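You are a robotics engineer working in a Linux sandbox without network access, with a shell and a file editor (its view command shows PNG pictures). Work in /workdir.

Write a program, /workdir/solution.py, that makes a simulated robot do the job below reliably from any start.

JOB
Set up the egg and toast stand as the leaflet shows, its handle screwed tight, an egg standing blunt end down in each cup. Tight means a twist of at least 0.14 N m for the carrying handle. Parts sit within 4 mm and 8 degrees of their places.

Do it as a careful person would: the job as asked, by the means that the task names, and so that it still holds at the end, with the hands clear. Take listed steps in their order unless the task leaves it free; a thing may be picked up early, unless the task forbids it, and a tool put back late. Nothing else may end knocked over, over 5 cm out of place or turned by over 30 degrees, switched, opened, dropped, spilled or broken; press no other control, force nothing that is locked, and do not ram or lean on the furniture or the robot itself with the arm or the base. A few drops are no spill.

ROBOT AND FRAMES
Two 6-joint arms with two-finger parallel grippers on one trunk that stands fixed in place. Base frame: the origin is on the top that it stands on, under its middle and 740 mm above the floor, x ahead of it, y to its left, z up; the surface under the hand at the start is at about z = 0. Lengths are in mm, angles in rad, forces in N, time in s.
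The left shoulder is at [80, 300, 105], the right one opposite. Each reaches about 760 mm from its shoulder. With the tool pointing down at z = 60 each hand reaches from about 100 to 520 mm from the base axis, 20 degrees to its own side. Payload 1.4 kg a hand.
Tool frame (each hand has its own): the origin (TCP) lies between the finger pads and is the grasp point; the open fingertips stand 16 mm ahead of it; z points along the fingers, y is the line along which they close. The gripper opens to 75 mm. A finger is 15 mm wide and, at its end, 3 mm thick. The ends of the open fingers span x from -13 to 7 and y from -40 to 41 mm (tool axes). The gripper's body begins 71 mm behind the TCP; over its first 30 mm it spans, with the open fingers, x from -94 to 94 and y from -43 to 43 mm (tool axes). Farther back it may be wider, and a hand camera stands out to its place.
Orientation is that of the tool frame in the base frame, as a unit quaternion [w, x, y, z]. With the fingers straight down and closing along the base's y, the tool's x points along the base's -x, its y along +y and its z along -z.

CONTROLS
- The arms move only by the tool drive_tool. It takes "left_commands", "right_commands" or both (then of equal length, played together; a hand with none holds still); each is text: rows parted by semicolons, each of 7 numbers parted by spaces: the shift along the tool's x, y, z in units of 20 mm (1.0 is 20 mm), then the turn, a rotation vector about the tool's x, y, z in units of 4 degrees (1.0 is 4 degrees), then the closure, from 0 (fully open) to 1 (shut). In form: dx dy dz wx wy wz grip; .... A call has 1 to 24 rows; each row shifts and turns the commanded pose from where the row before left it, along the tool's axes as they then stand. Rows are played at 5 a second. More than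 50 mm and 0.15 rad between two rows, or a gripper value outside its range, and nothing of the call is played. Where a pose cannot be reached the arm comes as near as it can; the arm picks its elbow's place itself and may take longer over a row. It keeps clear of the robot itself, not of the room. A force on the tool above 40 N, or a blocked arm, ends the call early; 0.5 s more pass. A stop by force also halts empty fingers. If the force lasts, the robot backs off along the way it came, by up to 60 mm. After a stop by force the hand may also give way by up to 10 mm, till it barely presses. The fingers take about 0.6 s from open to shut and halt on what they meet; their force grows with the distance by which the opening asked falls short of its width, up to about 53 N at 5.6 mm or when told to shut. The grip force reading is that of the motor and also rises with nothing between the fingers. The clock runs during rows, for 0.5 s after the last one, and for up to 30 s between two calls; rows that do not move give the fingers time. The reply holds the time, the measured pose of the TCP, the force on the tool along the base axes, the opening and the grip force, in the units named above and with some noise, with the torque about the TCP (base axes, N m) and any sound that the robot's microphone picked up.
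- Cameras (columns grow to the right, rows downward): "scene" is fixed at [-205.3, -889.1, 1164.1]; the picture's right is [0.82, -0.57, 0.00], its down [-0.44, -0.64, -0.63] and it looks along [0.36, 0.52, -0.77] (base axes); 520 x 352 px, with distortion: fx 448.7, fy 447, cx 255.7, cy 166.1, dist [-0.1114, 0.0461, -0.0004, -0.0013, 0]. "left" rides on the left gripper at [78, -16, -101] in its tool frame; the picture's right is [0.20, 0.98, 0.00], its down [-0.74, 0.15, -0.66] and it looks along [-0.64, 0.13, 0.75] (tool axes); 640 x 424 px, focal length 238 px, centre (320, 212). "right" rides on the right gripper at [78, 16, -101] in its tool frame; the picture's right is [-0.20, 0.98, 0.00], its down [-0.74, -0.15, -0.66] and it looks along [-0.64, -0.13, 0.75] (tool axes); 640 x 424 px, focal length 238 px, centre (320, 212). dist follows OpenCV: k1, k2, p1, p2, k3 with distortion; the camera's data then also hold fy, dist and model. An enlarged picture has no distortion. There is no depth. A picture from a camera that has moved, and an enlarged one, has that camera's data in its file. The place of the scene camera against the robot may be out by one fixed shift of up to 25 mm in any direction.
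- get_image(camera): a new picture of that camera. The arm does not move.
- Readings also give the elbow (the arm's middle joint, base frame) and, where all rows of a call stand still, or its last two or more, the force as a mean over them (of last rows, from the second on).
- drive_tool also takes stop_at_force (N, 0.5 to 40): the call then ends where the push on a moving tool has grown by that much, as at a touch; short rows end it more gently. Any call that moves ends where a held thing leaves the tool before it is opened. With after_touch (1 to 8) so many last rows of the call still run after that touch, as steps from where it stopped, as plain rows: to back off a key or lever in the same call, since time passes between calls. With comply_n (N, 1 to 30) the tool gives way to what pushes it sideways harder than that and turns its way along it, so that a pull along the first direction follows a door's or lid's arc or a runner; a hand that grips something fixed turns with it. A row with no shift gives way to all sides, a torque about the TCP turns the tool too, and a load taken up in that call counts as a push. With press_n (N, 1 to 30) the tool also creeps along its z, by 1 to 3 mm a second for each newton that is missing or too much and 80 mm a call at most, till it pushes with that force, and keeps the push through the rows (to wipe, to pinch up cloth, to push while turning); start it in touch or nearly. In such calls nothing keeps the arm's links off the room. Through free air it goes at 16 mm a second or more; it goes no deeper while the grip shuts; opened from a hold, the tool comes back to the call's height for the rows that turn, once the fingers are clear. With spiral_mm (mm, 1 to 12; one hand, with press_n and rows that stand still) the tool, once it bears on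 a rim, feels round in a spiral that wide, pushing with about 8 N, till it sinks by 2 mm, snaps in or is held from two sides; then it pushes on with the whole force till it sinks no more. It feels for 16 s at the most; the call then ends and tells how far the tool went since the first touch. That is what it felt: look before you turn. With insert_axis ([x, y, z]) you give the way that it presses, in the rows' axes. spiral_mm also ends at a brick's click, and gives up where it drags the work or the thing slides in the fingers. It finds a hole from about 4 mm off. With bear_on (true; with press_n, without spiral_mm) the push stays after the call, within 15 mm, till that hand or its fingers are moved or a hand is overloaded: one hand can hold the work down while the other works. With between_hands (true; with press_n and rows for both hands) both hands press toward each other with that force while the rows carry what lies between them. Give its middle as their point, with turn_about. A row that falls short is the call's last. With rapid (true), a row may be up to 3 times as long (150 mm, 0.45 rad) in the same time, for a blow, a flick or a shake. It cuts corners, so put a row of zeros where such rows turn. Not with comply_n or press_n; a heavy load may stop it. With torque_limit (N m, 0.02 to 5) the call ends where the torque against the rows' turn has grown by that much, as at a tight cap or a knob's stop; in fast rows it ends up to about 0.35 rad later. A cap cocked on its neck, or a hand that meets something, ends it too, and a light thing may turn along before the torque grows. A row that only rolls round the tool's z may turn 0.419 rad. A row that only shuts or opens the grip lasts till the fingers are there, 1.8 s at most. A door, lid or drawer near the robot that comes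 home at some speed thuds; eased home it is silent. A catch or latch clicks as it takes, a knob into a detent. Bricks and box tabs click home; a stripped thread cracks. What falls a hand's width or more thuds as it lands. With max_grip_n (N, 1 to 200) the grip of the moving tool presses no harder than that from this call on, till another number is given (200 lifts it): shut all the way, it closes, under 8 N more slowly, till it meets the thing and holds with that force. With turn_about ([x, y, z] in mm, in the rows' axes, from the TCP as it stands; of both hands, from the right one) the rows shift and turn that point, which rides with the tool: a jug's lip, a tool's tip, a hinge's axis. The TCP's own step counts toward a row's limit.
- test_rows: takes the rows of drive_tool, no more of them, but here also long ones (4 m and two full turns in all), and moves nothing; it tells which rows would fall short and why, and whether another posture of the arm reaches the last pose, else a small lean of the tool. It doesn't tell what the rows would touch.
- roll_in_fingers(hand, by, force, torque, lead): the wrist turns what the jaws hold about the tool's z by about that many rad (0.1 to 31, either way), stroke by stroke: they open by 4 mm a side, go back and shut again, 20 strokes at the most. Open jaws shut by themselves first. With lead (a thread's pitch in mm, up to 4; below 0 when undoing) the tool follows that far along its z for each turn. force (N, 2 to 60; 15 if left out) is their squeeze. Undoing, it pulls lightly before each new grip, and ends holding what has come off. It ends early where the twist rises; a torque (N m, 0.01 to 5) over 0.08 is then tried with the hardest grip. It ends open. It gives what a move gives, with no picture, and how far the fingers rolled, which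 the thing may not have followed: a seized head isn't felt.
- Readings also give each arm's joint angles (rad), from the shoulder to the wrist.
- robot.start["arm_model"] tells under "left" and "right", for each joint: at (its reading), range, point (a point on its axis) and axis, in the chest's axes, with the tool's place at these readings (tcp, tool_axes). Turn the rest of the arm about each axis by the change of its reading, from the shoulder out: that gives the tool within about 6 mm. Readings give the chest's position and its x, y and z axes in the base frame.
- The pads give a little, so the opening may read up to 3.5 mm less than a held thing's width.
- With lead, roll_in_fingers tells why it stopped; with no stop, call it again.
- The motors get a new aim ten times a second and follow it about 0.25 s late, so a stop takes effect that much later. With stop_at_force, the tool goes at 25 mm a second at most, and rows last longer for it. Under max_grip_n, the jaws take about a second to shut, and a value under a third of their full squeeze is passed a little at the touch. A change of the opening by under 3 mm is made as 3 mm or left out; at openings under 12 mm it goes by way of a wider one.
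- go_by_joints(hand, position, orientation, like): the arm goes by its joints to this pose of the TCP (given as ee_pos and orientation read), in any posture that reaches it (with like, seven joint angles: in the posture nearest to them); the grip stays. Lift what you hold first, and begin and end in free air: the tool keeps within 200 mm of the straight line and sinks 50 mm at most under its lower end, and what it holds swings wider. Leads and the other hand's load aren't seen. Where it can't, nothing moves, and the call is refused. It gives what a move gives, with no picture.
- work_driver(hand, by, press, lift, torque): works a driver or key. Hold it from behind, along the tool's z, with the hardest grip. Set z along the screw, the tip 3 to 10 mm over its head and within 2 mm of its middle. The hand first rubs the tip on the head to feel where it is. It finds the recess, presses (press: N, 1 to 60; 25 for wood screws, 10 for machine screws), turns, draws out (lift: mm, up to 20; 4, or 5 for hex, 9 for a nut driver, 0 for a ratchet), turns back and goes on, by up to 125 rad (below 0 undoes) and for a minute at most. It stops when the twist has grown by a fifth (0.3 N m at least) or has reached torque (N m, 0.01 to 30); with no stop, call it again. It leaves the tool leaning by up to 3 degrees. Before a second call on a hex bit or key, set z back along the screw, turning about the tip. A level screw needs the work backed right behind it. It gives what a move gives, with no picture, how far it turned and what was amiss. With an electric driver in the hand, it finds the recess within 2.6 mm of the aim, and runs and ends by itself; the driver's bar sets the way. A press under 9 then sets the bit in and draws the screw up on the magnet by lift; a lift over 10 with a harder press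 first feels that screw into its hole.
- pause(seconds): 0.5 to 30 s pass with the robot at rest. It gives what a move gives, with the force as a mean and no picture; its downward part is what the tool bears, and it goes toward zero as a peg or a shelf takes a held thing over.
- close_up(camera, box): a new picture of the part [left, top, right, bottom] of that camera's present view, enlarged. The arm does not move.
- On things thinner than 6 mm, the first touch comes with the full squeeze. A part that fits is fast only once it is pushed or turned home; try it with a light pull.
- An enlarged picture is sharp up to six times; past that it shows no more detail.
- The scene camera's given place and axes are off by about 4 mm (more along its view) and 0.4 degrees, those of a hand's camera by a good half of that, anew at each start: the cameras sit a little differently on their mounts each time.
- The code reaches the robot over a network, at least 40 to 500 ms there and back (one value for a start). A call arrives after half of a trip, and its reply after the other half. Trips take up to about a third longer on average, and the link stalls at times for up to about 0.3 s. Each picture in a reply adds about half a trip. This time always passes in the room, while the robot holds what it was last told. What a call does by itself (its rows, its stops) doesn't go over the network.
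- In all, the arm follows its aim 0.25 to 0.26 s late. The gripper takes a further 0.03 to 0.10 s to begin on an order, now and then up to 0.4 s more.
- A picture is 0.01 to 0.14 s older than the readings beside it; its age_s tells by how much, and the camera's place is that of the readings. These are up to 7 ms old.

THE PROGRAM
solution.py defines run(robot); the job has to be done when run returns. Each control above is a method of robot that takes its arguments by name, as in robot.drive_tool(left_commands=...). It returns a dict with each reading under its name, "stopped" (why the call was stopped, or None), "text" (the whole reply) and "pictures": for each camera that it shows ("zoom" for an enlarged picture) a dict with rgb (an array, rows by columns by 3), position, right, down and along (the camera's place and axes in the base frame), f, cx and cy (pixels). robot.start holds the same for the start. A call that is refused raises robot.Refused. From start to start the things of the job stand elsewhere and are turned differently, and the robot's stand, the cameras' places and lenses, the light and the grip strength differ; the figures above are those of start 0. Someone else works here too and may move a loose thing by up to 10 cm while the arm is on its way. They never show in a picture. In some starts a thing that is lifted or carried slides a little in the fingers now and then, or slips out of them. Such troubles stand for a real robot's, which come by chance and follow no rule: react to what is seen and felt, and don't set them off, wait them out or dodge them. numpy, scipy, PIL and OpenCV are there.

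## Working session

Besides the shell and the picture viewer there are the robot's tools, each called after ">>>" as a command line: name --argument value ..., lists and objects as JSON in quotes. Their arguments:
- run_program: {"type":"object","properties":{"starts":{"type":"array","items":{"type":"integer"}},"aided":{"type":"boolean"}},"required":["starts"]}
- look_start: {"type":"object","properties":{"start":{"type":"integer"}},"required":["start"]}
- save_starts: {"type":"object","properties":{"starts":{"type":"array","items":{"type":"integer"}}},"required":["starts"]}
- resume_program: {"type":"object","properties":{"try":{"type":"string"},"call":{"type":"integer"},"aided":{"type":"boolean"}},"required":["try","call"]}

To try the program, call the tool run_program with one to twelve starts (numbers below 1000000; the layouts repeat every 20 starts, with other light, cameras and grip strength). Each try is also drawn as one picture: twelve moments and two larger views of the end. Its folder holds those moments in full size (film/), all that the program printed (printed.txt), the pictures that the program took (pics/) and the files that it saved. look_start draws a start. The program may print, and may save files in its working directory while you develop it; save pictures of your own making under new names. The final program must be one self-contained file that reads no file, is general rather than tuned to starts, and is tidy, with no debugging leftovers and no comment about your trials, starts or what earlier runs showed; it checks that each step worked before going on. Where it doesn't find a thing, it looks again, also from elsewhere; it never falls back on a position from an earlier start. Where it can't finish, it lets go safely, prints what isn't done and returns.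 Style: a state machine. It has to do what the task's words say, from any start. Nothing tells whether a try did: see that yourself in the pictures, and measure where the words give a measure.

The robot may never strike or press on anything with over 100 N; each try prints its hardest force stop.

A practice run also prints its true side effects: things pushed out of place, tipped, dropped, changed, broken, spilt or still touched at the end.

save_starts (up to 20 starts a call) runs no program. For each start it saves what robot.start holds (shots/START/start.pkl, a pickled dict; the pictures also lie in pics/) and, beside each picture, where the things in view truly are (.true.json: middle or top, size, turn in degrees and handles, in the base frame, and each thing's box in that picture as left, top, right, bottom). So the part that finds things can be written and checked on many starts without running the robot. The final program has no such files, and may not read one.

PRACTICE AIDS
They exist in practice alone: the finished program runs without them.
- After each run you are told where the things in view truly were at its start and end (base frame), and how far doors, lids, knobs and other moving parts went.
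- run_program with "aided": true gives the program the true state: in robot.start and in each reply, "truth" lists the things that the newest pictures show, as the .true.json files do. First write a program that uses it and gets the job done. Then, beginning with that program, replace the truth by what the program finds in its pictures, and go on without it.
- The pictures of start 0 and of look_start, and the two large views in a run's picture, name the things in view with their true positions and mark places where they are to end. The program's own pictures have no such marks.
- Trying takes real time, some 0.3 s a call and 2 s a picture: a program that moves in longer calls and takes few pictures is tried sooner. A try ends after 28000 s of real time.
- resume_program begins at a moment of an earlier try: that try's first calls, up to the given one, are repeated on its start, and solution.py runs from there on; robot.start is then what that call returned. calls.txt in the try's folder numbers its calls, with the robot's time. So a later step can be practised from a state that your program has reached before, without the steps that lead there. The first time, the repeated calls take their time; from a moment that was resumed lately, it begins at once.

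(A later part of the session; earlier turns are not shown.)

```bash
cd /workdir; wc -l src/*; python3 tools/sum.py 25 | head -c 7000
```

```text
   205 src/2_shapes.py
   250 src/3_vision.py
    96 src/4_calibration.py
   359 src/5_world.py
   226 src/6_motion.py
   254 src/7_eyes.py
   336 src/8_hands.py
   393 src/9_job.py
  2282 total
025_start6
 | 16 cup R8 
  24 65s DROP cup [326.0 -300.4 89.1]
  26 69s SETBACK the cup is not in the fingers as it should be
  27 72s LOST cup [327.0 -299.5 89.1]
  37 95s FALLEN cup [307.5 -324.8 24.6] 72.61 -121.02 [0.62 0.89 0.91] #67
   | 37 cup R30 ..hT  0.9,-0.3,2° | 62 cup R8 ....h.hT  0.3,0.5,1° | 91 egg R0 
  98 209s DROP egg [383.4 -431.8 34.6]
  100 213s SETBACK the egg is not in the fingers as it should be
  102 218s   ! drive_tool ['stopped in row 3 (right hand): the held thing left the tool; the commanded pose is now the measured one']
  103 220s SETBACK the right arm was stopped: stopped in row 3 (right hand): the held thing left the tool; the commanded pose is now the measured one
  104 223s LOST egg [382.7 -431.0 45.5]
  113 246s FALLEN egg [383.4 -432.8 31.8] 2.38 21.62 [0.94 1.00 1.00] #158
   | 113 egg R0 ..hT  1.6,0.5,6° | 134 egg R0 
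  142 301s DROP egg [350.1 -328.7 34.3]
  144 305s SETBACK the egg is not in the fingers as it should be
  145 306s   ! drive_tool ['stopped in row 2 (right hand): the held thing left the tool; the commanded pose is now the measured one']
  146 307s SETBACK the right arm was stopped: stopped in row 2 (right hand): the held thing left the tool; the commanded pose is now the measured one
  147 311s LOST egg [349.3 -329.6 40.3]
  157 333s FALLEN egg [350.9 -329.6 31.6] 0.84 119.16 [0.94 1.00 1.00] #231
   | 157 egg R8 ..hT  0.7,0.7,1°
  189 405s FINAL ------xx--xx------ worst 2.1 0.8 6 0
  189 405s real 510 s, cpu 46 s
025_start7
 | 17 cup R8 
  25 56s DROP cup [315.9 -394.3 90.7]
  27 59s SETBACK the cup is not in the fingers as it should be
  28 62s LOST cup [316.1 -394.7 90.9]
  37 80s FALLEN cup [286.8 -414.1 23.1] 72.32 -123.40 [0.69 0.94 0.93] #61
   | 37 cup R30 ...hT  0.3,-0.1,1° | 64 cup R8 .hT  0.5,-0.6,1° | 86 egg R8 
  92 156s DROP egg [373.0 -438.9 32.8]
  94 161s SETBACK the egg is not in the fingers as it should be
  95 164s LOST egg [376.8 -442.1 37.0]
  104 182s FALLEN egg [378.9 -443.5 30.2] 38.93 -24.73 [1.00 1.00 0.98] #159
   | 104 egg R58 ....hT
  128 218s SETBACK the egg does not go home
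  ..hT
  145 239s SETBACK the egg does not go home
   | 159 egg R8 
  168 271s DROP egg [344.7 -493.5 35.0]
  170 274s SETBACK the egg is not in the fingers as it should be
  171 277s   ! drive_tool ['stopped in row 7 (right hand): the held thing left the tool; the commanded pose is now the measured one']
  172 278s SETBACK the right arm was stopped: stopped in row 7 (right hand): the held thing left the tool; the commanded pose is now the measured one
  173 280s LOST egg [344.0 -494.0 42.4]
  183 301s FALLEN egg [343.3 -493.8 31.9] 0.96 -0.30 [1.00 1.00 1.00] #247
   | 183 egg R8 ...hT  1.1,0.5,2° | 207 egg R0 .....hT  0.7,-0.1,2°
  246 396s FINAL ------xx--xx------ worst 1.1 0.4 3 0
  246 396s real 575 s, cpu 60 s
025_start9
 | 16 cup R8 
  24 54s DROP cup [227.3 -452.0 92.1]
  26 58s SETBACK the cup is not in the fingers as it should be
  27 61s LOST cup [226.7 -452.6 92.1]
  36 78s FALLEN cup [202.3 -471.9 24.5] 72.75 -125.96 [0.62 0.95 0.96] #61
  42 98s FALLEN cup [202.5 -471.4 24.3] 72.46 -126.12 [0.91 0.96 0.97] #104
   | 42 cup R58 .hTW
  63 144s SETBACK the cup does not show in the fingers
  .....hT
  87 175s SETBACK the cup does not show in the fingers
  94 185s SETBACK the cup does not show in the fingers
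  101 193s SETBACK the cup does not show in the fingers
  117 229s FALLEN cup [216.0 -25.8 24.4] 80.68 59.96 [0.75 0.61 0.00] #197
   | 119 cup L58* 
  137 273s SETBACK the cup is not where it was let go
  141 283s   ! drive_tool ['the left forearm leant on something, up to 40 N', 'hardest press of base, trunk or arm so far: 37 N', 'stopped in row 18 (le
  142 284s   ! go_by_joints ['hardest press of base, trunk or arm so far: 37 N']
  142 284s SETBACK the left arm was stopped: stopped in row 18 (left hand): the arm was blocked (forearm on something outside); the commanded pose is no
  143 287s   ! drive_tool ['hardest press of base, trunk or arm so far: 37 N']
  145 291s   ! drive_tool ['the left forearm leant on something, up to 14 N', 'hardest press of base, trunk or arm so far: 37 N', 'stopped in row 13 (le
  146 292s   ! go_by_joints ['hardest press of base, trunk or arm so far: 37 N']
  146 292s SETBACK the left arm was stopped: stopped in row 13 (left hand): the arm was blocked; the commanded pose is now the measured one
  147 295s   ! drive_tool ['hardest press of base, trunk or arm so far: 37 N']
  149 300s   ! drive_tool ['the left forearm leant on something, up to 45 N', 'hardest press of base, trunk or arm so far: 44 N', 'stopped in row 18 (le
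  150 300s   ! go_by_joints ['hardest press of base, trunk or arm so far: 44 N']
  150 300s SETBACK the left arm was stopped: stopped in row 18 (left hand): the arm was blocked (forearm on something outside); the commanded pose is no
  151 304s   ! drive_tool ['hardest press of base, trunk or arm so far: 44 N']
  153 308s   ! drive_tool ['the left forearm leant on something, up to 27 N', 'hardest press of base, trunk or arm so far: 44 N', 'stopped in row 13 (le
  154 309s   ! go_by_joints ['hardest press of base, trunk or arm so far: 44 N']
  154 309s SETBACK the left arm was stopped: stopped in row 13 (left hand): the arm was blocked; the commanded pose is now the measured one
  155 312s   ! drive_tool ['hardest press of base, trunk or arm so far: 44 N']
  157 316s   ! drive_tool ['the left forearm leant on something, up to 42 N', 'hardest press of base, trunk or arm so far: 44 N', 'stopped in row 18 (le
  158 317s   ! go_by_joints ['hardest press of base, trunk or arm so far: 44 N']
  158 317s SETBACK the left arm was stopped: stopped in row 18 (left hand): the arm was blocked (forearm on something outside); the commanded pose is no
  159 321s   ! drive_tool ['hardest press of base, trunk or arm so far: 44 N']
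  161 325s   ! drive_tool ['the left forearm leant on something, up to 42 N', 'hardest press of base, trunk or arm so far: 44 N', 'stopped in row 18 (le
  162 326s   ! go_by_joints ['hardest press of base, trunk or arm so far: 44 N']
  162 326s SETBACK the left arm was stopped: stopped in row 18 (left hand): the arm was blocked (forearm on something outside); the commanded pose is no
  163 330s   ! drive_tool ['hardest press of base, trunk or arm so far: 44 N']
  165 335s   ! drive_tool ['the left forearm leant on something, up to 42 N', 'hardest press of base, trunk or arm so far: 44 N', 'stopped in row 18 (le
  166 335s   ! go_by_joints ['hardest press of base, trunk or arm so far: 44 N']
  166 335s SETBACK the left arm was stopped: stopped in row 18 (left hand): the arm was blocked (forearm on something outside); the commanded pose is no
  167 339s   ! drive_tool ['hardest pre ...f base, trunk or arm so far: 45 N']
  354 631s   ! drive_tool ['hardest press of base, trunk or arm so far: 45 N']
  355 631s FINAL ------xx--xx------ worst 0.9 0.1 1 0
  355 631s real 899 s, cpu 86 s
```

```bash
cd /workdir && cat src/5_world.py
```

```text
# ---------------------------------------------------------------- what the robot knows


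class Setback(Exception):
    """A step did not turn out as planned."""


class NoWay(Setback):
    """An arm cannot get to a place, and has not set out."""


class Grasps:
    """Poses of the tool in a part's frame that all give the same width between the pads, each with a cost.

    The pads meet one of some points a depth ahead of the TCP, and the tool tilts by some degrees toward an azimuth.
    """

    def __init__(self, width, points, depth, tilts, best_tilt=0, azimuth=0.0, roll=0.0):
        points = np.reshape(points, (-1, 3))
        index, tilt = grid(np.arange(len(points)), tilts)
        self.width = width
        self.poses = shift(points[index]) @ pointing(azimuth, tilt * DEG, roll) @ shift(-self.contact(depth, tilt * DEG))
        self.costs = np.minimum(abs(tilt - best_tilt), 60) / 30 + abs(points[index, 0]) / 40

    def contact(self, depth, tilt):
        return depth * Z


class SideGrasps(Grasps):
    """Grasps of a part that lies on its side. The depth tells how far the fingertips reach below its axis."""

    def contact(self, depth, tilt):
        down = np.outer(-np.sign(tilt) * np.cos(tilt), X) + np.outer(abs(np.sin(tilt)), Z)
        return np.outer(2.5 + 5.5 * np.clip(3 * down[:, 0], -1, 1), X) + FINGERTIP * Z - depth * down


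def resting(shape, axis, angle):
    """The pose of a shape that is tipped over on a level surface, with its middle over the origin."""
    T = turn(axis, angle * DEG) @ shift(-shape.middle)
    return raised(T, -apply(T, np.vstack(shape.pieces))[:, 2].min())


@dataclass(eq=False)
class Kind:
    """One sort of part and how to handle it."""
    name: str
    shape: Shape
    tones: tuple        # the least and the most of its two colour tones, if it has a colour of its own
    turns: int          # in how many equal turns about its axis it looks the same
    squeeze: float
    lean: tuple         # how much it may lean and turn where it stands
    falls: tuple        # by how many degrees it tips when it falls; on a bare surface by the first
    grasps: list
    fallen_grasps: list

    def symmetries(self):
        return turn(Z, np.arange(self.turns) * 2 * math.pi / self.turns)


ROUND, HARD, QUARTER = 24, 200, math.pi / 2
ACROSS = [-120, -105, -90, -75, 75, 90, 105, 120]                   # tilts at which a lying part can be shifted
RIGHTING = [*range(-62, -29, 4), 58, 62, 65, -135, 135, *ACROSS]    # and those at which it can also be turned over
KINDS = {kind.name: kind for kind in [
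    Kind("handle", HANDLE, ((0.25, 0.05), (0.95, 0.65)), ROUND, HARD, (0.01, 0.01, 0.01), (88, 72, 0),
         [Grasps(27.2, 98 * Z, 5, range(0, 41, 5), 5)],
         [SideGrasps(27.2, 96 * Z, 9, RIGHTING), SideGrasps(9.4, 46 * Z, 7, ACROSS)]),
    Kind("hoop", HOOP, None, 2, HARD, (0.05, 0.005, 0.012), (90, 70, 50, 30, 110, 8),
         [Grasps(4.2, HOOP.path[22:47:3], 8, range(-8, 53, 4)), Grasps(64.2, 45 * Z, 4, range(0, 56, 4), azimuth=QUARTER)],
         [SideGrasps(64.2, 48 * Z, 2, RIGHTING, azimuth=QUARTER), SideGrasps(4.2, HOOP.path[34], 2, [-90, 90], azimuth=QUARTER, roll=QUARTER),
          SideGrasps(4.2, box((-30, 30), [0], (20, 45)), 2, ACROSS, azimuth=QUARTER)]),
    Kind("salt pot", SALT, ((-0.2, -0.15), (0.22, 0.3)), ROUND, 25, (0.015, 0.015, 0.01), (90, 0),
         [Grasps(27.4, 45 * Z, 6, range(-10, 41, 10), 10)],
         [SideGrasps(27.4, 40 * Z, 9, RIGHTING), SideGrasps(27.4, 15 * Z, 9, ACROSS),
          SideGrasps(57.4, 29 * Z, 9, [-90, 90], roll=QUARTER)]),
    Kind("cup", CUP, ((-1.2, -0.7), (-0.12, -0.03)), ROUND, 20, (0.015, 0.015, 0.01), (75, 95, 180, 25, 0),
         [Grasps(44.5, 35 * Z, 6, range(0, 33, 8), 8)],
         [SideGrasps(44.5, 35 * Z, 10, RIGHTING), Grasps(29.4, 8 * Z, 7, range(-225, -89, 15))]),
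    Kind("egg", EGG, ((0.1, 0.15), (0.8, 0.65)), ROUND, 11, (0.05, 0.05, 0.01), (95, 60, 25, 130, 165, 0),
         [Grasps(40.5, 25 * Z, 8, range(0, 25, 8), 8)],
         [SideGrasps(40.5, 24 * Z, 10, RIGHTING)]),
    Kind("spoon", SPOON, None, 2, HARD, (0.035, 0.035, 0.025), (91, 72, 110, 50),
         [Grasps(4.0, 88 * Z, 5, range(0, 56, 5), 15)],
         [SideGrasps(8.4, 52 * Z, 3.5, RIGHTING, azimuth=QUARTER), SideGrasps(8.4, [8 * Z, 30 * Z], 3.5, ACROSS, azimuth=QUARTER)])]}


@dataclass(eq=False)
class Part:
    """A part with its pose in the frame of what holds it: the table, the rack, the base or a hand."""
    kind: Kind
    frame: str
    pose: np.ndarray
    doubt: np.ndarray = None
    width: float = None
    fumbled_by: tuple = ()

    def is_fallen(self):
        return self.frame not in SIDE and tilt_of(self.pose) > 0.3


@dataclass(eq=False)
class Seat:
    """A place for a part on the base, the rack or the table."""
    kind: Kind
    frame: str
    pose: np.ndarray
    entry: float = 0.0  # how far the part sinks from the seat's mouth
    holes: tuple = ()
    part: Part = None
    tries: int = 0
    done: bool = False


def leaflet():
    """The seats on the base in the leaflet's order."""
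    def sunk(name, holes, yaw=0.0):
        return Seat(KINDS[name], "base", standing(*np.mean(holes, 0)[:2], -HOLE_DEPTH, yaw), HOLE_DEPTH, holes)

    return ([Seat(KINDS["handle"], "base", np.eye(4), STUD_HEIGHT)] + [sunk("hoop", pair, math.pi / 2) for pair in HOOP_HOLES]
            + [sunk("salt pot", [SALT_HOLE])] + [sunk("cup", [hole]) for hole in CUP_HOLES]
            + [Seat(KINDS["egg"], "base", standing(x, y, 12), 14) for x, y, _, _ in CUP_HOLES]
            + [sunk("spoon", [hole]) for hole in SPOON_HOLES])


def rack_sockets():
    def socket(name, pose, depth, radius, legs):
        return Seat(KINDS[name], "rack", pose, depth, [(*apply(pose, [x, 0, depth]), radius) for x in legs])

    return ([socket("hoop", pose, 14, 3.2, (-30, 30)) for pose in RACK_HOOPS]
            + [socket("spoon", pose, 18, 5.1, (0,)) for pose in RACK_SPOONS])


class Arm:
    """An arm as its motors know it: the angles that it was told, those that it reads, and why they differ.

    A joint comes to rest short of its command by a sag and, against its last motion, by a drag. Both are learnt.
    The shoulder's drag grows as the arm leans out.
    """

    def __init__(self, hand, start):
        self.hand, self.closure = hand, 0.0
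        self.read(start)
        self.told = self.q
        self.mount = inverse(forward(hand, self.q)) @ camera_pose(start["pictures"][hand])
        self.lag = np.column_stack([np.zeros(6), [0.005, 0.011, 0.009, 0.009, 0.009, 0.007]])
        self.lag_cov = np.tile(np.diag([0.005, 0.003]) ** 2, (6, 1, 1))

    def read(self, reply):
        w, x, y, z = reply[f"{self.hand}_orientation"]
        self.q = backward(self.hand, twist(np.r_[reply[f"{self.hand}_ee_pos"], Rotation.from_quat([x, y, z, w]).as_rotvec()]))
        self.gap = reply[f"{self.hand}_finger_gap"]
        self.force, self.torque = np.array(reply[f"{self.hand}_force"]), np.array(reply[f"{self.hand}_torque"])

    @staticmethod
    def burden(q):
        return np.array([1, 1 + 0.9 * math.sin(q[1]), 1, 1, 1, 1])

    def commands(self, path):
        """The commands that take the joints along a path, and each joint's last sense of motion, from -1 to 1."""
        sense, commands = np.zeros(6), []
        for before, q in zip([self.q, *path], path):
            sense = np.clip(sense + (q - before) / 0.0015, -1, 1)
            commands.append(q + self.lag[:, 0] + sense * self.burden(q) * self.lag[:, 1])
        return commands, sense

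    def learn_lag(self, sense, travel):
        """Takes in where a move has ended. A joint that has not followed shows only the least that its drag can be."""
        self.lag_cov += np.diag([0.003, 0.001]) ** 2 * min(1.0, 0.03 + abs(travel).max())
        for j in np.flatnonzero(abs(sense) == 1):
            h, cov = np.array([1, sense[j] * self.burden(self.q)[j]]), self.lag_cov[j]
            surprise = np.clip(self.told[j] - self.q[j] - h @ self.lag[j], -0.015, 0.015)
            if sense[j] * surprise > 0 or abs(travel[j]) > 0.002:
                gain = cov @ h / (h @ cov @ h + 0.003 ** 2)
                self.lag[j] += gain * surprise
                self.lag_cov[j] = cov - np.outer(gain, h @ cov)


class World:
    """Where the arms, the landmarks and the parts are believed to be."""

    def __init__(self, start):
        self.calibration = Calibration()
        self.arms = {hand: Arm(hand, start) for hand in SIDE}
        self.landmarks, self.parts, self.seats = set(), [], leaflet()
        self.holders = rack_sockets()   # and the eggs' rings, once these are found
        self.last_seen, self.failed_grasps, self.surveyed = {}, [], False

    def frame(self, name):
        if name in SIDE:
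            return self.calibration.tool(name, self.arms[name].q)
        return self.calibration.landmark(name) if name in LEVELS else np.eye(4)

    def pose(self, part):
        return self.frame(part.frame) @ part.pose

    def attach(self, part, frame):
        part.frame, part.pose = frame, inverse(self.frame(frame)) @ self.pose(part)

    def held(self, hand):
        return next((part for part in self.parts if part.frame == hand), None)

    def missing(self, kind):
        return sum(seat.kind is kind for seat in self.seats) - sum(part.kind is kind for part in self.parts)

    def add(self, kind, pose):
        self.parts.append(Part(kind, "table", pose))
        self.occupy(self.parts[-1])

    def forget(self, part):
        self.last_seen[part.kind.name] = self.pose(part)[:3, 3] * [1, 1, 0]
        self.vacate(part)
        self.parts.remove(part)

    def vacate(self, part):
        for seat in self.seats + self.holders:
            if seat.part is part:
                seat.part, seat.done = None, False

    def occupy(self, part):
        for seat in self.free_seats(part.kind):
            if length((self.pose(seat) - self.pose(part))[:3, 3]) < 10:
                self.attach(part, seat.frame)
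                seat.part = part

    def can_take(self, seat):
        """Whether a seat is there to be filled: an egg's only once its cup stands."""
        return seat.kind.name != "egg" or seat.frame != "base" or self.seats[self.seats.index(seat) - len(CUP_HOLES)].done

    def free_seats(self, kind):
        return [seat for seat in self.seats + self.holders if seat.kind is kind and not seat.part and self.can_take(seat)]

    def shape(self, landmark, close=False):
        """What is to be seen of a landmark; from close by, the rack's free sockets tell more than its rim."""
        holes = [hole for seat in self.seats + self.holders if seat.frame == landmark and not seat.part for hole in seat.holes]
        if landmark == "base":
            return base_shape(holes)
        return holes_alone(holes, BRIGHTER) if close and holes else TRAY

    def bulk(self, ignoring=()):
        """Balls for the parts, the rack's sockets and the eggs' rings."""
        bulk = [placed(self.pose(part), part.kind.shape.bulk) for part in self.parts if part not in ignoring]
        for seat in self.holders if "rack" in self.landmarks else []:
            bulk += [placed(self.frame(seat.frame), balls([x, y, z - r - 3], r + 4)) for x, y, z, r in seat.holes]
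            bulk += [] if seat.holes else [placed(self.pose(seat), balls(ring(16, 3, 10), 3))]
        return np.vstack([POLE] + bulk)

    def leaflet_front(self):
        """The leaflet stands behind the trays and leans away from the robot."""
        return max([self.frame(name)[0, 3] + TRAY_HALF[0] + 5 for name in self.landmarks - {"base"}], default=500.0)

    def ground(self, points):
        """The height of what lies under points."""
        height = np.zeros(points.shape[:-1])
        for name in self.landmarks:
            half, top = (BASE_HALF, BASE_TOP) if name == "base" else (TRAY_HALF, TRAY_FLOOR)
            over = (abs(apply(inverse(self.frame(name)), points)[..., :2]) < half).all(-1)
            height = np.maximum(height, over * top)
        return height

    def sunk(self, part):
        """How much of a part's lower end is hidden in a socket, a hole or a cup, or is too near its rim to tell from it."""
        for seat in self.seats[1:] + self.holders:
            if seat.kind is part.kind:
                offset = inverse(self.pose(seat)) @ self.pose(part)
                if length(offset[:2, 3]) < 10 and tilt_of(offset) < 0.3:
                    return seat.entry + 4 - offset[2, 3]
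        return -1.0

    def could_rest(self, kind, pose):
        """Whether a part at a pose would be borne up all round its middle."""
        bulk = placed(pose, kind.shape.bulk)
        over = bulk[:, 2] - bulk[:, 3] - self.ground(bulk[:, :3])
        touches = bulk[(over < 9) | (gaps(bulk[:, None], self.bulk()) < 7), :3] - apply(pose, kind.shape.middle)
        return over.min() > -HOLE_DEPTH - 4 and (touches @ ring(1, 0, 12).T).max(0, initial=-FAR).min() > -10

    def free_spots(self, hand, ignoring=()):
        """The two roomiest level places within an arm's easy reach."""
        spots = box(np.arange(140, self.leaflet_front() - 70, 25), np.arange(-620, 260, 25), [0])
        spots = spots[abs(length((spots - ARM_FOOT[hand])[:, :2]) - 350) < 90]
        heights = self.ground(spots[:, None] + lathe((0, 30), (0, 60), count=10))
        spots[:, 2] = heights.max(1)
        room = gaps(balls(spots, 0)[:, None], self.bulk(ignoring), 150) - 15 * np.ptp(heights, axis=1) - 4 * spots[:, 2]
        best = spots[room.argmax()]
        return best, spots[np.where(length(spots - best) > 90, room, -np.inf).argmax()]


class Hull:
    """Convex pieces as their face planes, for a cautious measure of distance."""

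    def __init__(self, pieces):
        planes = [np.unique(ConvexHull(piece).equations.round(6), axis=0) for piece in pieces]
        self.planes, self.starts = np.vstack(planes), np.cumsum([0] + [len(p) for p in planes[:-1]])

    def distance(self, points):
        return np.maximum.reduceat(points @ self.planes[:, :3].T + self.planes[:, 3], self.starts, axis=1).min(1)


FINGER_HULL = Hull(FINGER)
BODY_HULL = {hand: Hull(pieces) for hand, pieces in GRIPPER_BODY.items()}
FAR, TALLEST = 40.0, 115.0


def gaps(a, b, most=FAR):
    """The least distance between two sets of balls."""
    apart = length(a[..., :, None, :3] - b[..., None, :, :3]) - a[..., :, None, 3] - b[..., None, :, 3]
    return apart.min((-1, -2), initial=most)


class Obstacles:
    """All that one arm must keep clear of; the other arm counts where it is, or else in each of some postures."""

    def __init__(self, world, hand, ignoring=(), other_arm=()):
        self.world, self.hand = world, hand
        postures = other_arm or [world.arms[OTHER[hand]].q]
        self.robot = np.vstack([POLE] + [link for q in postures for link in arm_bulk(OTHER[hand], q)])
        self.bulk = np.vstack([self.robot, world.bulk([world.held(hand), *ignoring])])

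    def room_clearance(self, bulk):
        points, radius = bulk[..., :3], bulk[..., 3]
        over = points[..., 2] - (self.world.ground(points) if self.world.surveyed else TALLEST)
        before = 0.87 * (self.world.leaflet_front() + 0.55 * np.minimum(points[..., 2], 260) - points[..., 0])
        return (np.minimum(over, before) - radius).min(-1)

    def gripper_clearance(self, tools, gap):
        corners = np.vstack(finger_pieces(gap) + GRIPPER_BODY[self.hand])
        may_touch = corners[:, 2] == FINGERTIP
        clear = np.minimum(self.room_clearance(placed(tools, balls(corners, -8.0 * may_touch))), FAR)
        local = apply(inverse(tools), self.bulk[:, :3])
        poses, near = np.nonzero((abs(local - [3, 0, -92]) - self.bulk[:, 3:] < np.array([105, 62, 108]) + FAR).all(-1))
        if len(near):
            points = local[poses, near]
            beside = np.column_stack([points[:, 0], abs(points[:, 1]) - gap / 2, points[:, 2]])
            distance = np.minimum(BODY_HULL[self.hand].distance(points), FINGER_HULL.distance(beside))
            np.minimum.at(clear, poses, distance - self.bulk[near, 3])
        return clear

    def blocks(self, lines):
        """Whether anything stands in each of some lines of points."""
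        distance, nearest = KDTree(self.bulk[:, :3]).query(lines)
        return (distance - self.bulk[nearest, 3] < 6).any(-1)

    def load_clearance(self, loads):
        clear = self.room_clearance(loads)
        for i, load in enumerate(loads):
            middle = load[:, :3].mean(0)
            reach = (length(load[:, :3] - middle) + load[:, 3]).max() + FAR
            clear[i] = min(clear[i], gaps(load, self.bulk[length(self.bulk[:, :3] - middle) - self.bulk[:, 3] < reach]))
        return clear

    def clearance(self, q, gap, load=None):
        """For rows of joint angles, how far the arm, its gripper and the balls of a load are from anything else."""
        tools = self.world.calibration.tool(self.hand, q)
        upper, fore, gripper = arm_bulk(self.hand, q)
        measures = [self.gripper_clearance(tools, gap), gaps(fore, self.robot), self.room_clearance(fore),
                    2.5 * gaps(upper, gripper) - 10]
        if load is not None:
            measures.append(self.load_clearance(placed(tools, load)))
        return np.min(measures, axis=0)
```

```bash
cd /workdir && cat src/8_hands.py
```

```text
# ---------------------------------------------------------------- handling parts

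HOVER = 2.5
TIGHT = 0.27    # N m beyond what the running thread takes
THREAD_START = 4.0
TAKING_SLACK, LEAVING_SLACK = 16.0, 8.0
TOO_AWKWARD = 8.0
NUDGES = [(0, 0, 0), (0, 0, 0), (0, 1, 0), (0, -1, 0), (1, 0, 0), (-1, 0, 0)]   # of the aim, after each miss


def opening(width, slack):
    return min(width + slack, FULL_GAP)


def headroom(kind, pose, tools):
    """How far the tool must rise for its fingers to be clear of a part."""
    return (placed(pose, kind.shape.bulk) @ [0, 0, 1, 1]).max() + 22 - tools[..., 2, 3] + 15 * (tilt_of(pose) > 0.3)


@dataclass(eq=False)
class Plan:
    """Which hand takes which part, with the tool at which pose in the part's frame, and to which seat."""
    cost: float
    hand: str
    part: Part
    grasp: np.ndarray
    width: float
    seat: Seat


class Hands:
    """Picks parts up and puts them into seats. A goal is a seat with the very turn that the held part is to get."""

    def __init__(self, world, motion, eyes):
        self.world, self.motion, self.eyes, self.calibration = world, motion, eyes, world.calibration

    # ---- choosing a grasp

    def costs(self, hand, part, pose, grasps, gap):
        """How awkward it is to take or leave a part at a pose with each of some grasps; infinite if impossible."""
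        tools = (pose @ grasps).reshape(-1, 4, 4)
        costs, rise = np.full(len(tools), np.inf), headroom(part.kind, pose, tools)
        path = [self.calibration.joints(hand, raised(tools, rise * share)) for share in (0, 0.25, 0.6, 1)]
        room = np.minimum(joint_room(path[0]), joint_room(path[2]))
        able = np.flatnonzero((room > 0) & (joint_room(path[3]) > -0.02) & (tools[:, 2, 2] < -0.4))
        if len(able):
            obstacles = Obstacles(self.world, hand, ignoring=[part], other_arm=[PARKED_HIGH])
            clear = np.min([obstacles.clearance(q[able], gap) for q in path], axis=0)
            reach = length(tools[able, :3, 3] - ARM_FOOT[hand])
            sight_lines = np.linspace(apply(pose, 14 * Z), apply(tools[able], CAMERA_PLACE[hand]), 16, axis=1)[:, 2:]
            awkward = (9 * np.exp(-room[able] / 0.035) + 5 * np.exp(-clear / 4.5) + np.exp(-clear / 15)
                       + (reach / 500) ** 2 + abs(path[0][able, 4:]) @ [0.6, 0.1] + 0.6 * obstacles.blocks(sight_lines))
            costs[able] = np.where(clear > -3, awkward, np.inf)
            DEV["cost"] = room[able], clear, reach  # DEV
        return costs.reshape(grasps.shape[:-2])

    def plans(self, hand, parts, seat):
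        """For each part the best ways of taking it that also suit a seat."""
        kind, goal = seat.kind, self.world.pose(seat)
        for family in kind.grasps + kind.fallen_grasps * any(part.is_fallen() for part in parts):
            grasps = kind.symmetries() @ family.poses[:, None]
            leaving = self.costs(hand, parts[0], goal, grasps, opening(family.width, LEAVING_SLACK)).min(1)
            able = leaving < TOO_AWKWARD
            for part in parts if able.any() else []:
                taking = self.costs(hand, part, self.world.pose(part), grasps[able], opening(family.width, TAKING_SLACK))
                total = np.where(taking < TOO_AWKWARD, taking + (family.costs + 1.5 * leaving)[able, None], np.inf)
                for failed in self.world.failed_grasps:
                    unlike = (self.world.pose(part) @ grasps[able] - failed) / [0.5, 0.5, 0.5, 20]
                    total += 2 * np.exp(-(unlike ** 2).sum((-1, -2)))
                if np.isfinite(total.min()):
                    grasp = grasps[able].reshape(-1, 4, 4)[total.argmin()]
                    yield Plan(total.min() + 2 * part.fumbled_by.count(hand), hand, part, grasp, family.width, seat)

    def best_plan(self, parts, seat):
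        return min((plan for hand in SIDE for plan in self.plans(hand, parts, seat)), key=lambda plan: plan.cost, default=None)

    def aim(self, hand, seat):
        """Of the turns in which the held part fits a seat, the one that suits the arm best: its cost and the goal."""
        part, turns = self.world.held(hand), seat.kind.symmetries()
        costs = self.costs(hand, part, self.world.pose(seat), turns @ inverse(part.pose), part.width)
        return costs.min(), replace(seat, pose=seat.pose @ turns[costs.argmin()])

    # ---- taking

    def looseness(self, part):
        """The covariance of a part's play where it stands or lies."""
        if part.is_fallen():
            return spread(0.7, 0.03, shift(part.kind.shape.middle))
        return spread(0.5, part.kind.lean, shift(max(self.world.sunk(part), 0) / 2 * Z))

    def spot(self, view, part, distance):
        """Sees whether a part is still about where it was, and where exactly."""
        doubt = self.calibration.doubt(view, part.frame, part.pose) + self.looseness(part)
        level = turn(-untwist(self.world.pose(part))[3:])
        doubts = [doubt + spread([d, d, 0.3], 0.005, level) for d in (0.4 * distance, distance)]
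        return self.eyes.refit(part, [view], *doubts, support=0.46 if part.is_fallen() and not part.kind.tones else 0.55)

    def is_undisturbed(self, hand, part, distance):
        """Looks whether a part, and the loose ones near it, are still where they were. A seated one stays with its seat."""
        view = self.eyes.look(hand)
        anchored = self.eyes.orient(view)
        near = [other for other in self.world.parts if other.frame == "table" and other is not part
                and length((other.pose - self.world.pose(part))[:2, 3]) < 160 and self.eyes.share(view, other) > 0.8]
        gone = [other for other in [part] + near if self.spot(view, other, distance) is False and not anchored.get(other.frame)]
        for other in gone:
            self.world.forget(other)
        return not gone

    def reach_for(self, plan):
        """Brings the open fingers round a part."""
        world, motion, hand, part = self.world, self.motion, plan.hand, plan.part
        rise = headroom(part.kind, world.pose(part), world.pose(part) @ plan.grasp)
        above = self.calibration.joints(hand, raised(world.pose(part) @ plan.grasp, rise))
        motion.travel(hand, above, gap=opening(plan.width, TAKING_SLACK))
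        if self.is_undisturbed(hand, part, 5):
            motion.slide(hand, raised(world.pose(part) @ plan.grasp, rise - 3), world.pose(part) @ plan.grasp, stride=7)
            if self.is_undisturbed(hand, part, 3):
                motion.settle(hand, world.pose(part) @ plan.grasp, 2.0, free=not part.is_fallen())
                return
        raise Setback(f"the {part.kind.name} or a part near it is not where it was")

    def pick(self, plan):
        """Takes a part and lifts it. The grasp counts as failed till that is done."""
        world, motion, hand, part = self.world, self.motion, plan.hand, plan.part
        world.failed_grasps.append(world.pose(part) @ plan.grasp)
        self.reach_for(plan)
        for depth in (3, 6, 9) if part.is_fallen() else ():
            motion.slide(hand, raised(world.pose(part) @ plan.grasp, -depth), stride=2, free=False)
            if (world.frame(hand) - world.pose(part) @ plan.grasp)[2, 3] < -0.5:
                break
        world.vacate(part)
        world.attach(part, hand)
        part.width = plan.width
        motion.close(hand, part.kind.squeeze)
        log("gripped", part.kind.name, world.arms[hand].gap, untwist(part.pose @ plan.grasp)[:3])  # DEV
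        self.centre(part, plan.grasp)
        self.check_grip(hand)
        motion.rise(hand, 30, stride=6, free=False)
        dev_drop(self, hand, "lift")  # DEV
        self.check_grip(hand)
        world.failed_grasps.pop()

    def centre(self, part, grasp):
        """The closing fingers bring a part into their middle and square with their pads."""
        part.pose = twist(untwist(part.pose @ grasp) * [1, 0, 1, 0, 1, 0]) @ inverse(grasp)
        part.doubt = self.slip(part, 1.0) + (spread(2, 0.02) if part.doubt is None else part.doubt)

    def slip(self, part, size):
        """The covariance of a part's sliding in the fingers."""
        wobble = 0.06 if part.kind.name == "egg" else 0.015
        return size ** 2 * spread([1.5, 0.6, 1.5], [wobble, 0.05, wobble], inverse(part.pose) @ shift(6 * Z))

    def check_grip(self, hand, part=None):
        part = part or self.world.held(hand)
        if abs(self.world.arms[hand].gap - part.width) > 2.2 + 0.06 * part.width:
            raise Setback(f"the {part.kind.name} is not in the fingers as it should be")

    # ---- seating

    def gauge(self, hand, goal, slip=1.0):
        """Measures the held part against its goal, with each camera that sees it. Tells if one of them saw the seat."""
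        part, world, eyes = self.world.held(hand), self.world, self.eyes
        mouth = apply(world.pose(goal), box((-45, 45), (-45, 45), [goal.entry]))
        around = np.vstack([mouth, apply(world.pose(part), part.kind.shape.corners)])
        cameras = [hand] + [camera for camera in (OTHER[hand], "scene") if eyes.would_show(camera, part)]
        seen = eyes.look_at(cameras, goal.frame, around)
        if False in seen.values() and not any(seen.values()):
            raise Setback(f"the {goal.frame} is not where it was")
        views = [view for view in seen if seen[view] or view.camera == hand]
        if eyes.refit(part, views, *(part.doubt + self.slip(part, size) for size in (slip, 3.0))) is False:
            if not eyes.refit(part, views, self.slip(part, 7.0), self.slip(part, 7.0)):
                raise Setback(f"the {part.kind.name} does not show in the fingers")
        return any(seen.values())

    def tool_for(self, hand, goal, height):
        """The tool's pose that holds the part this high over its goal."""
        return raised(self.world.pose(goal) @ inverse(self.world.held(hand).pose), height)

    def offset(self, hand, goal):
        """The held part's twist from its goal."""
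        return untwist(inverse(self.world.pose(goal)) @ self.world.pose(self.world.held(hand)))

    def miss(self, hand, goal):
        """How far the held part's feet are beside their holes."""
        x = self.offset(hand, goal)
        return math.hypot(x[0], abs(x[1]) + (30 * abs(x[5]) if goal.kind.name == "hoop" else 0))

    def carry(self, hand, seat):
        """Brings the held part over a seat, and gives its goal there."""
        part = self.world.held(hand)
        self.eyes.refit(part, [self.eyes.look(hand)], part.doubt, part.doubt + self.slip(part, 4.0), support=0.7)
        for _ in range(3):
            cost, goal = self.aim(hand, seat)
            if not np.isfinite(cost):
                break
            tool = self.tool_for(hand, goal, seat.entry + 16)
            self.motion.travel(hand, self.calibration.joints(hand, tool))
            dev_drop(self, hand, "carry")  # DEV
            self.check_grip(hand)
            self.gauge(hand, goal)
            change = untwist(inverse(tool) @ self.tool_for(hand, goal, seat.entry + 16))
            if length(change[:3]) < 6 and length(change[3:]) < 0.12:
                return goal
        raise Setback(f"the {seat.kind.name} cannot be seated as it is held")

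    def watch(self, hand, goal):
        """Has the other hand look on, unless it does already."""
        other = OTHER[hand]
        if self.motion.is_parked(other) and self.motion.visit(other, self.eyes.vantages(other, self.world.held(hand))):
            log("watch", self.world.arms[other].q)  # DEV
            self.gauge(hand, goal)

    def line_up(self, hand, goal, height):
        """Comes down to a height over the goal till the joints, which move in little jerks, stop near enough."""
        misses = []
        while len(misses) < 5 and min(misses[-1:], default=FAR) > 0.6 + 0.1 * len(misses):
            if self.offset(hand, goal)[2] < height + 3:
                self.motion.slide(hand, self.tool_for(hand, goal, height + 5), stride=4)
            self.motion.slide(hand, self.tool_for(hand, goal, height), stride=2.5)
            log("  lined", self.offset(hand, goal)[:3], 1000 * self.offset(hand, goal)[3:])  # DEV
            misses.append(self.miss(hand, goal))
            if len(misses) >= 3 and min(misses) > 2.5:
                raise Setback(f"something is in the way of the {goal.kind.name}")

    def insert(self, hand, goal):
        """Lowers the held part into the mouth of its seat, anew where it meets the rim."""
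        sure, misses = goal.kind.name != "hoop", 0
        for attempt in range(8):
            aim = replace(goal, pose=goal.pose @ shift(NUDGES[misses % len(NUDGES)]))
            if not sure:
                self.watch(hand, goal)
            self.line_up(hand, aim, goal.entry + HOVER)
            sure = self.gauge(hand, goal, slip=0.3) and attempt < 2
            log("hover", self.offset(hand, goal)[:3], 1000 * self.offset(hand, goal)[3:])  # DEV
            if self.miss(hand, aim) > 1.1 + 0.1 * attempt:
                continue
            self.motion.slide(hand, self.tool_for(hand, aim, goal.entry - 7), stride=2, free=False)
            log("tap", self.offset(hand, goal)[:3], 1000 * self.offset(hand, goal)[3:], self.world.arms[hand].force)  # DEV
            if self.offset(hand, goal)[2] < goal.entry - 3:
                return
            self.motion.slide(hand, self.tool_for(hand, goal, goal.entry + HOVER + 6), stride=4, free=False)
            sure, misses = False, misses + 1
        raise Setback(f"the {goal.kind.name} does not go in")

    def push_home(self, hand, goal):
        """Slides the held part down its seat, and sees that it has come to the height at which it should rest."""
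        rest = THREAD_START if goal.kind.name == "handle" else 0.0
        for attempt in range(3):
            self.motion.slide(hand, self.tool_for(hand, goal, rest - 1.5 - 2 * attempt), stride=3, free=False)
            log("home", self.offset(hand, goal)[:3], 1000 * self.offset(hand, goal)[3:], self.world.arms[hand].force)  # DEV
            if not rest + 1.5 < self.offset(hand, goal)[2] < rest + 8:
                break
        self.motion.ease(hand)
        for look in (self.gauge, self.watch):
            look(hand, goal)
            log("rests", self.offset(hand, goal)[:3], 1000 * self.offset(hand, goal)[3:])  # DEV
            if self.offset(hand, goal)[2] < (2 * rest + goal.entry) / 3 + 0.5 and self.miss(hand, goal) < 4:
                return
        raise Setback(f"the {goal.kind.name} does not go home")

    def set_down(self, hand, goal):
        """Lowers the held part onto the table."""
        self.motion.slide(hand, self.tool_for(hand, goal, goal.entry + 4), stride=4)
        self.motion.slide(hand, self.tool_for(hand, goal, -3), stride=2, free=False)
        self.motion.ease(hand)

    def lay_aside(self, hand):
        """Puts the held part down in a free place, however it is held."""
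        world, motion, part = self.world, self.motion, self.world.held(hand)
        spot = world.free_spots(hand, [part])[0]
        tool = shift(spot) @ pointing(bearing(spot - ARM_FOOT[hand]), 0.2)
        under = (placed(tool @ part.pose, part.kind.shape.bulk) @ [0, 0, 1, -1]).min()
        tool = raised(tool, max(spot[2] - under, FINGERTIP + 3))
        motion.travel(hand, self.calibration.joints(hand, raised(tool, 30)))
        motion.slide(hand, tool, stride=3, free=False)
        self.release(hand, "table")
        motion.rise(hand, 60)
        world.forget(part)

    def release(self, hand, frame):
        """Lets the held part go."""
        part = self.world.held(hand)
        self.world.attach(part, frame)
        self.motion.open(hand, opening(part.width, LEAVING_SLACK))

    def withdraw(self, hand, part):
        self.motion.rise(hand, headroom(part.kind, self.world.pose(part), self.world.frame(hand)), stride=7)

    def examine(self, part, cameras):
        """Measures a part that was put down. Tells whether it is there, or None if no camera shows its place."""
        around = apply(self.world.pose(part), np.vstack([box((-50, 50), (-50, 50), [10]), part.kind.shape.corners]))
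        seen = self.eyes.look_at([camera for camera in cameras if self.eyes.would_show(camera, part)], part.frame, around)
        return self.measure(part, [view for view in seen if seen[view] is not False])

    def measure(self, part, views):
        return self.eyes.refit(part, views, self.looseness(part) + spread([0.3, 0.3, 1.5], 0.01),
                               4 * self.looseness(part) + spread(3, 0.03))

    # ---- screwing

    def stroke(self, hand, part):
        """The grasps of the handle's knob in the longest clockwise stroke that a hand can make."""
        upright = self.world.frame("base") @ shift(part.pose[2, 3] * Z)
        ahead = bearing(upright[:3, 3] - ARM_FOOT[hand]) - yaw_of(upright)
        strokes = turn(Z, ahead + np.arange(1.82, -1.83, -0.14)) @ part.kind.grasps[0].poses[1:, None]
        able = joint_room(self.calibration.joints(hand, upright @ strokes)) > 0.05
        best = np.argmax(able.sum(1) - np.arange(len(able)))
        return strokes[best, able[best]]

    def wind_back(self, hand, part, stroke):
        """Takes the open fingers round the knob to the start of a stroke."""
        tools = self.world.frame("base") @ shift(part.pose[2, 3] * Z) @ stroke
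        nearest = length(untwist(inverse(self.world.frame(hand)) @ tools)[:, 3:]).argmin()
        self.motion.open(hand, opening(part.width, TAKING_SLACK))
        self.motion.follow(hand, self.calibration.joints(hand, tools[nearest::-1]))

    def wind_on(self, hand, part, stroke, twists):
        """Turns the handle through a stroke, noting the twists that it takes. Tells whether it has become tight."""
        arm, height = self.world.arms[hand], part.pose[2, 3]
        tools = self.world.frame("base") @ shift(height * Z) @ stroke
        self.motion.settle(hand, tools[0], 2.0)
        self.motion.close(hand, part.kind.squeeze)
        self.check_grip(hand, part)
        path, stiff = self.calibration.joints(hand, raised(tools[1:], -2.5)), 0
        while len(path) and stiff < 2:
            rows = 1 if stiff else 2 if height < 0.9 else 4 if height < 1.8 else 13
            self.motion.follow(hand, path[:rows], free=False)
            path = path[rows:]
            running = np.median(twists) if len(twists) > 3 else 0.12
            stiff = stiff + 1 if arm.torque[2] - running > TIGHT else 0
            twists.append(arm.torque[2])
        log("stroke", height, np.array(twists[-9:]))  # DEV
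        self.motion.ease(hand)
        return stiff == 2
```

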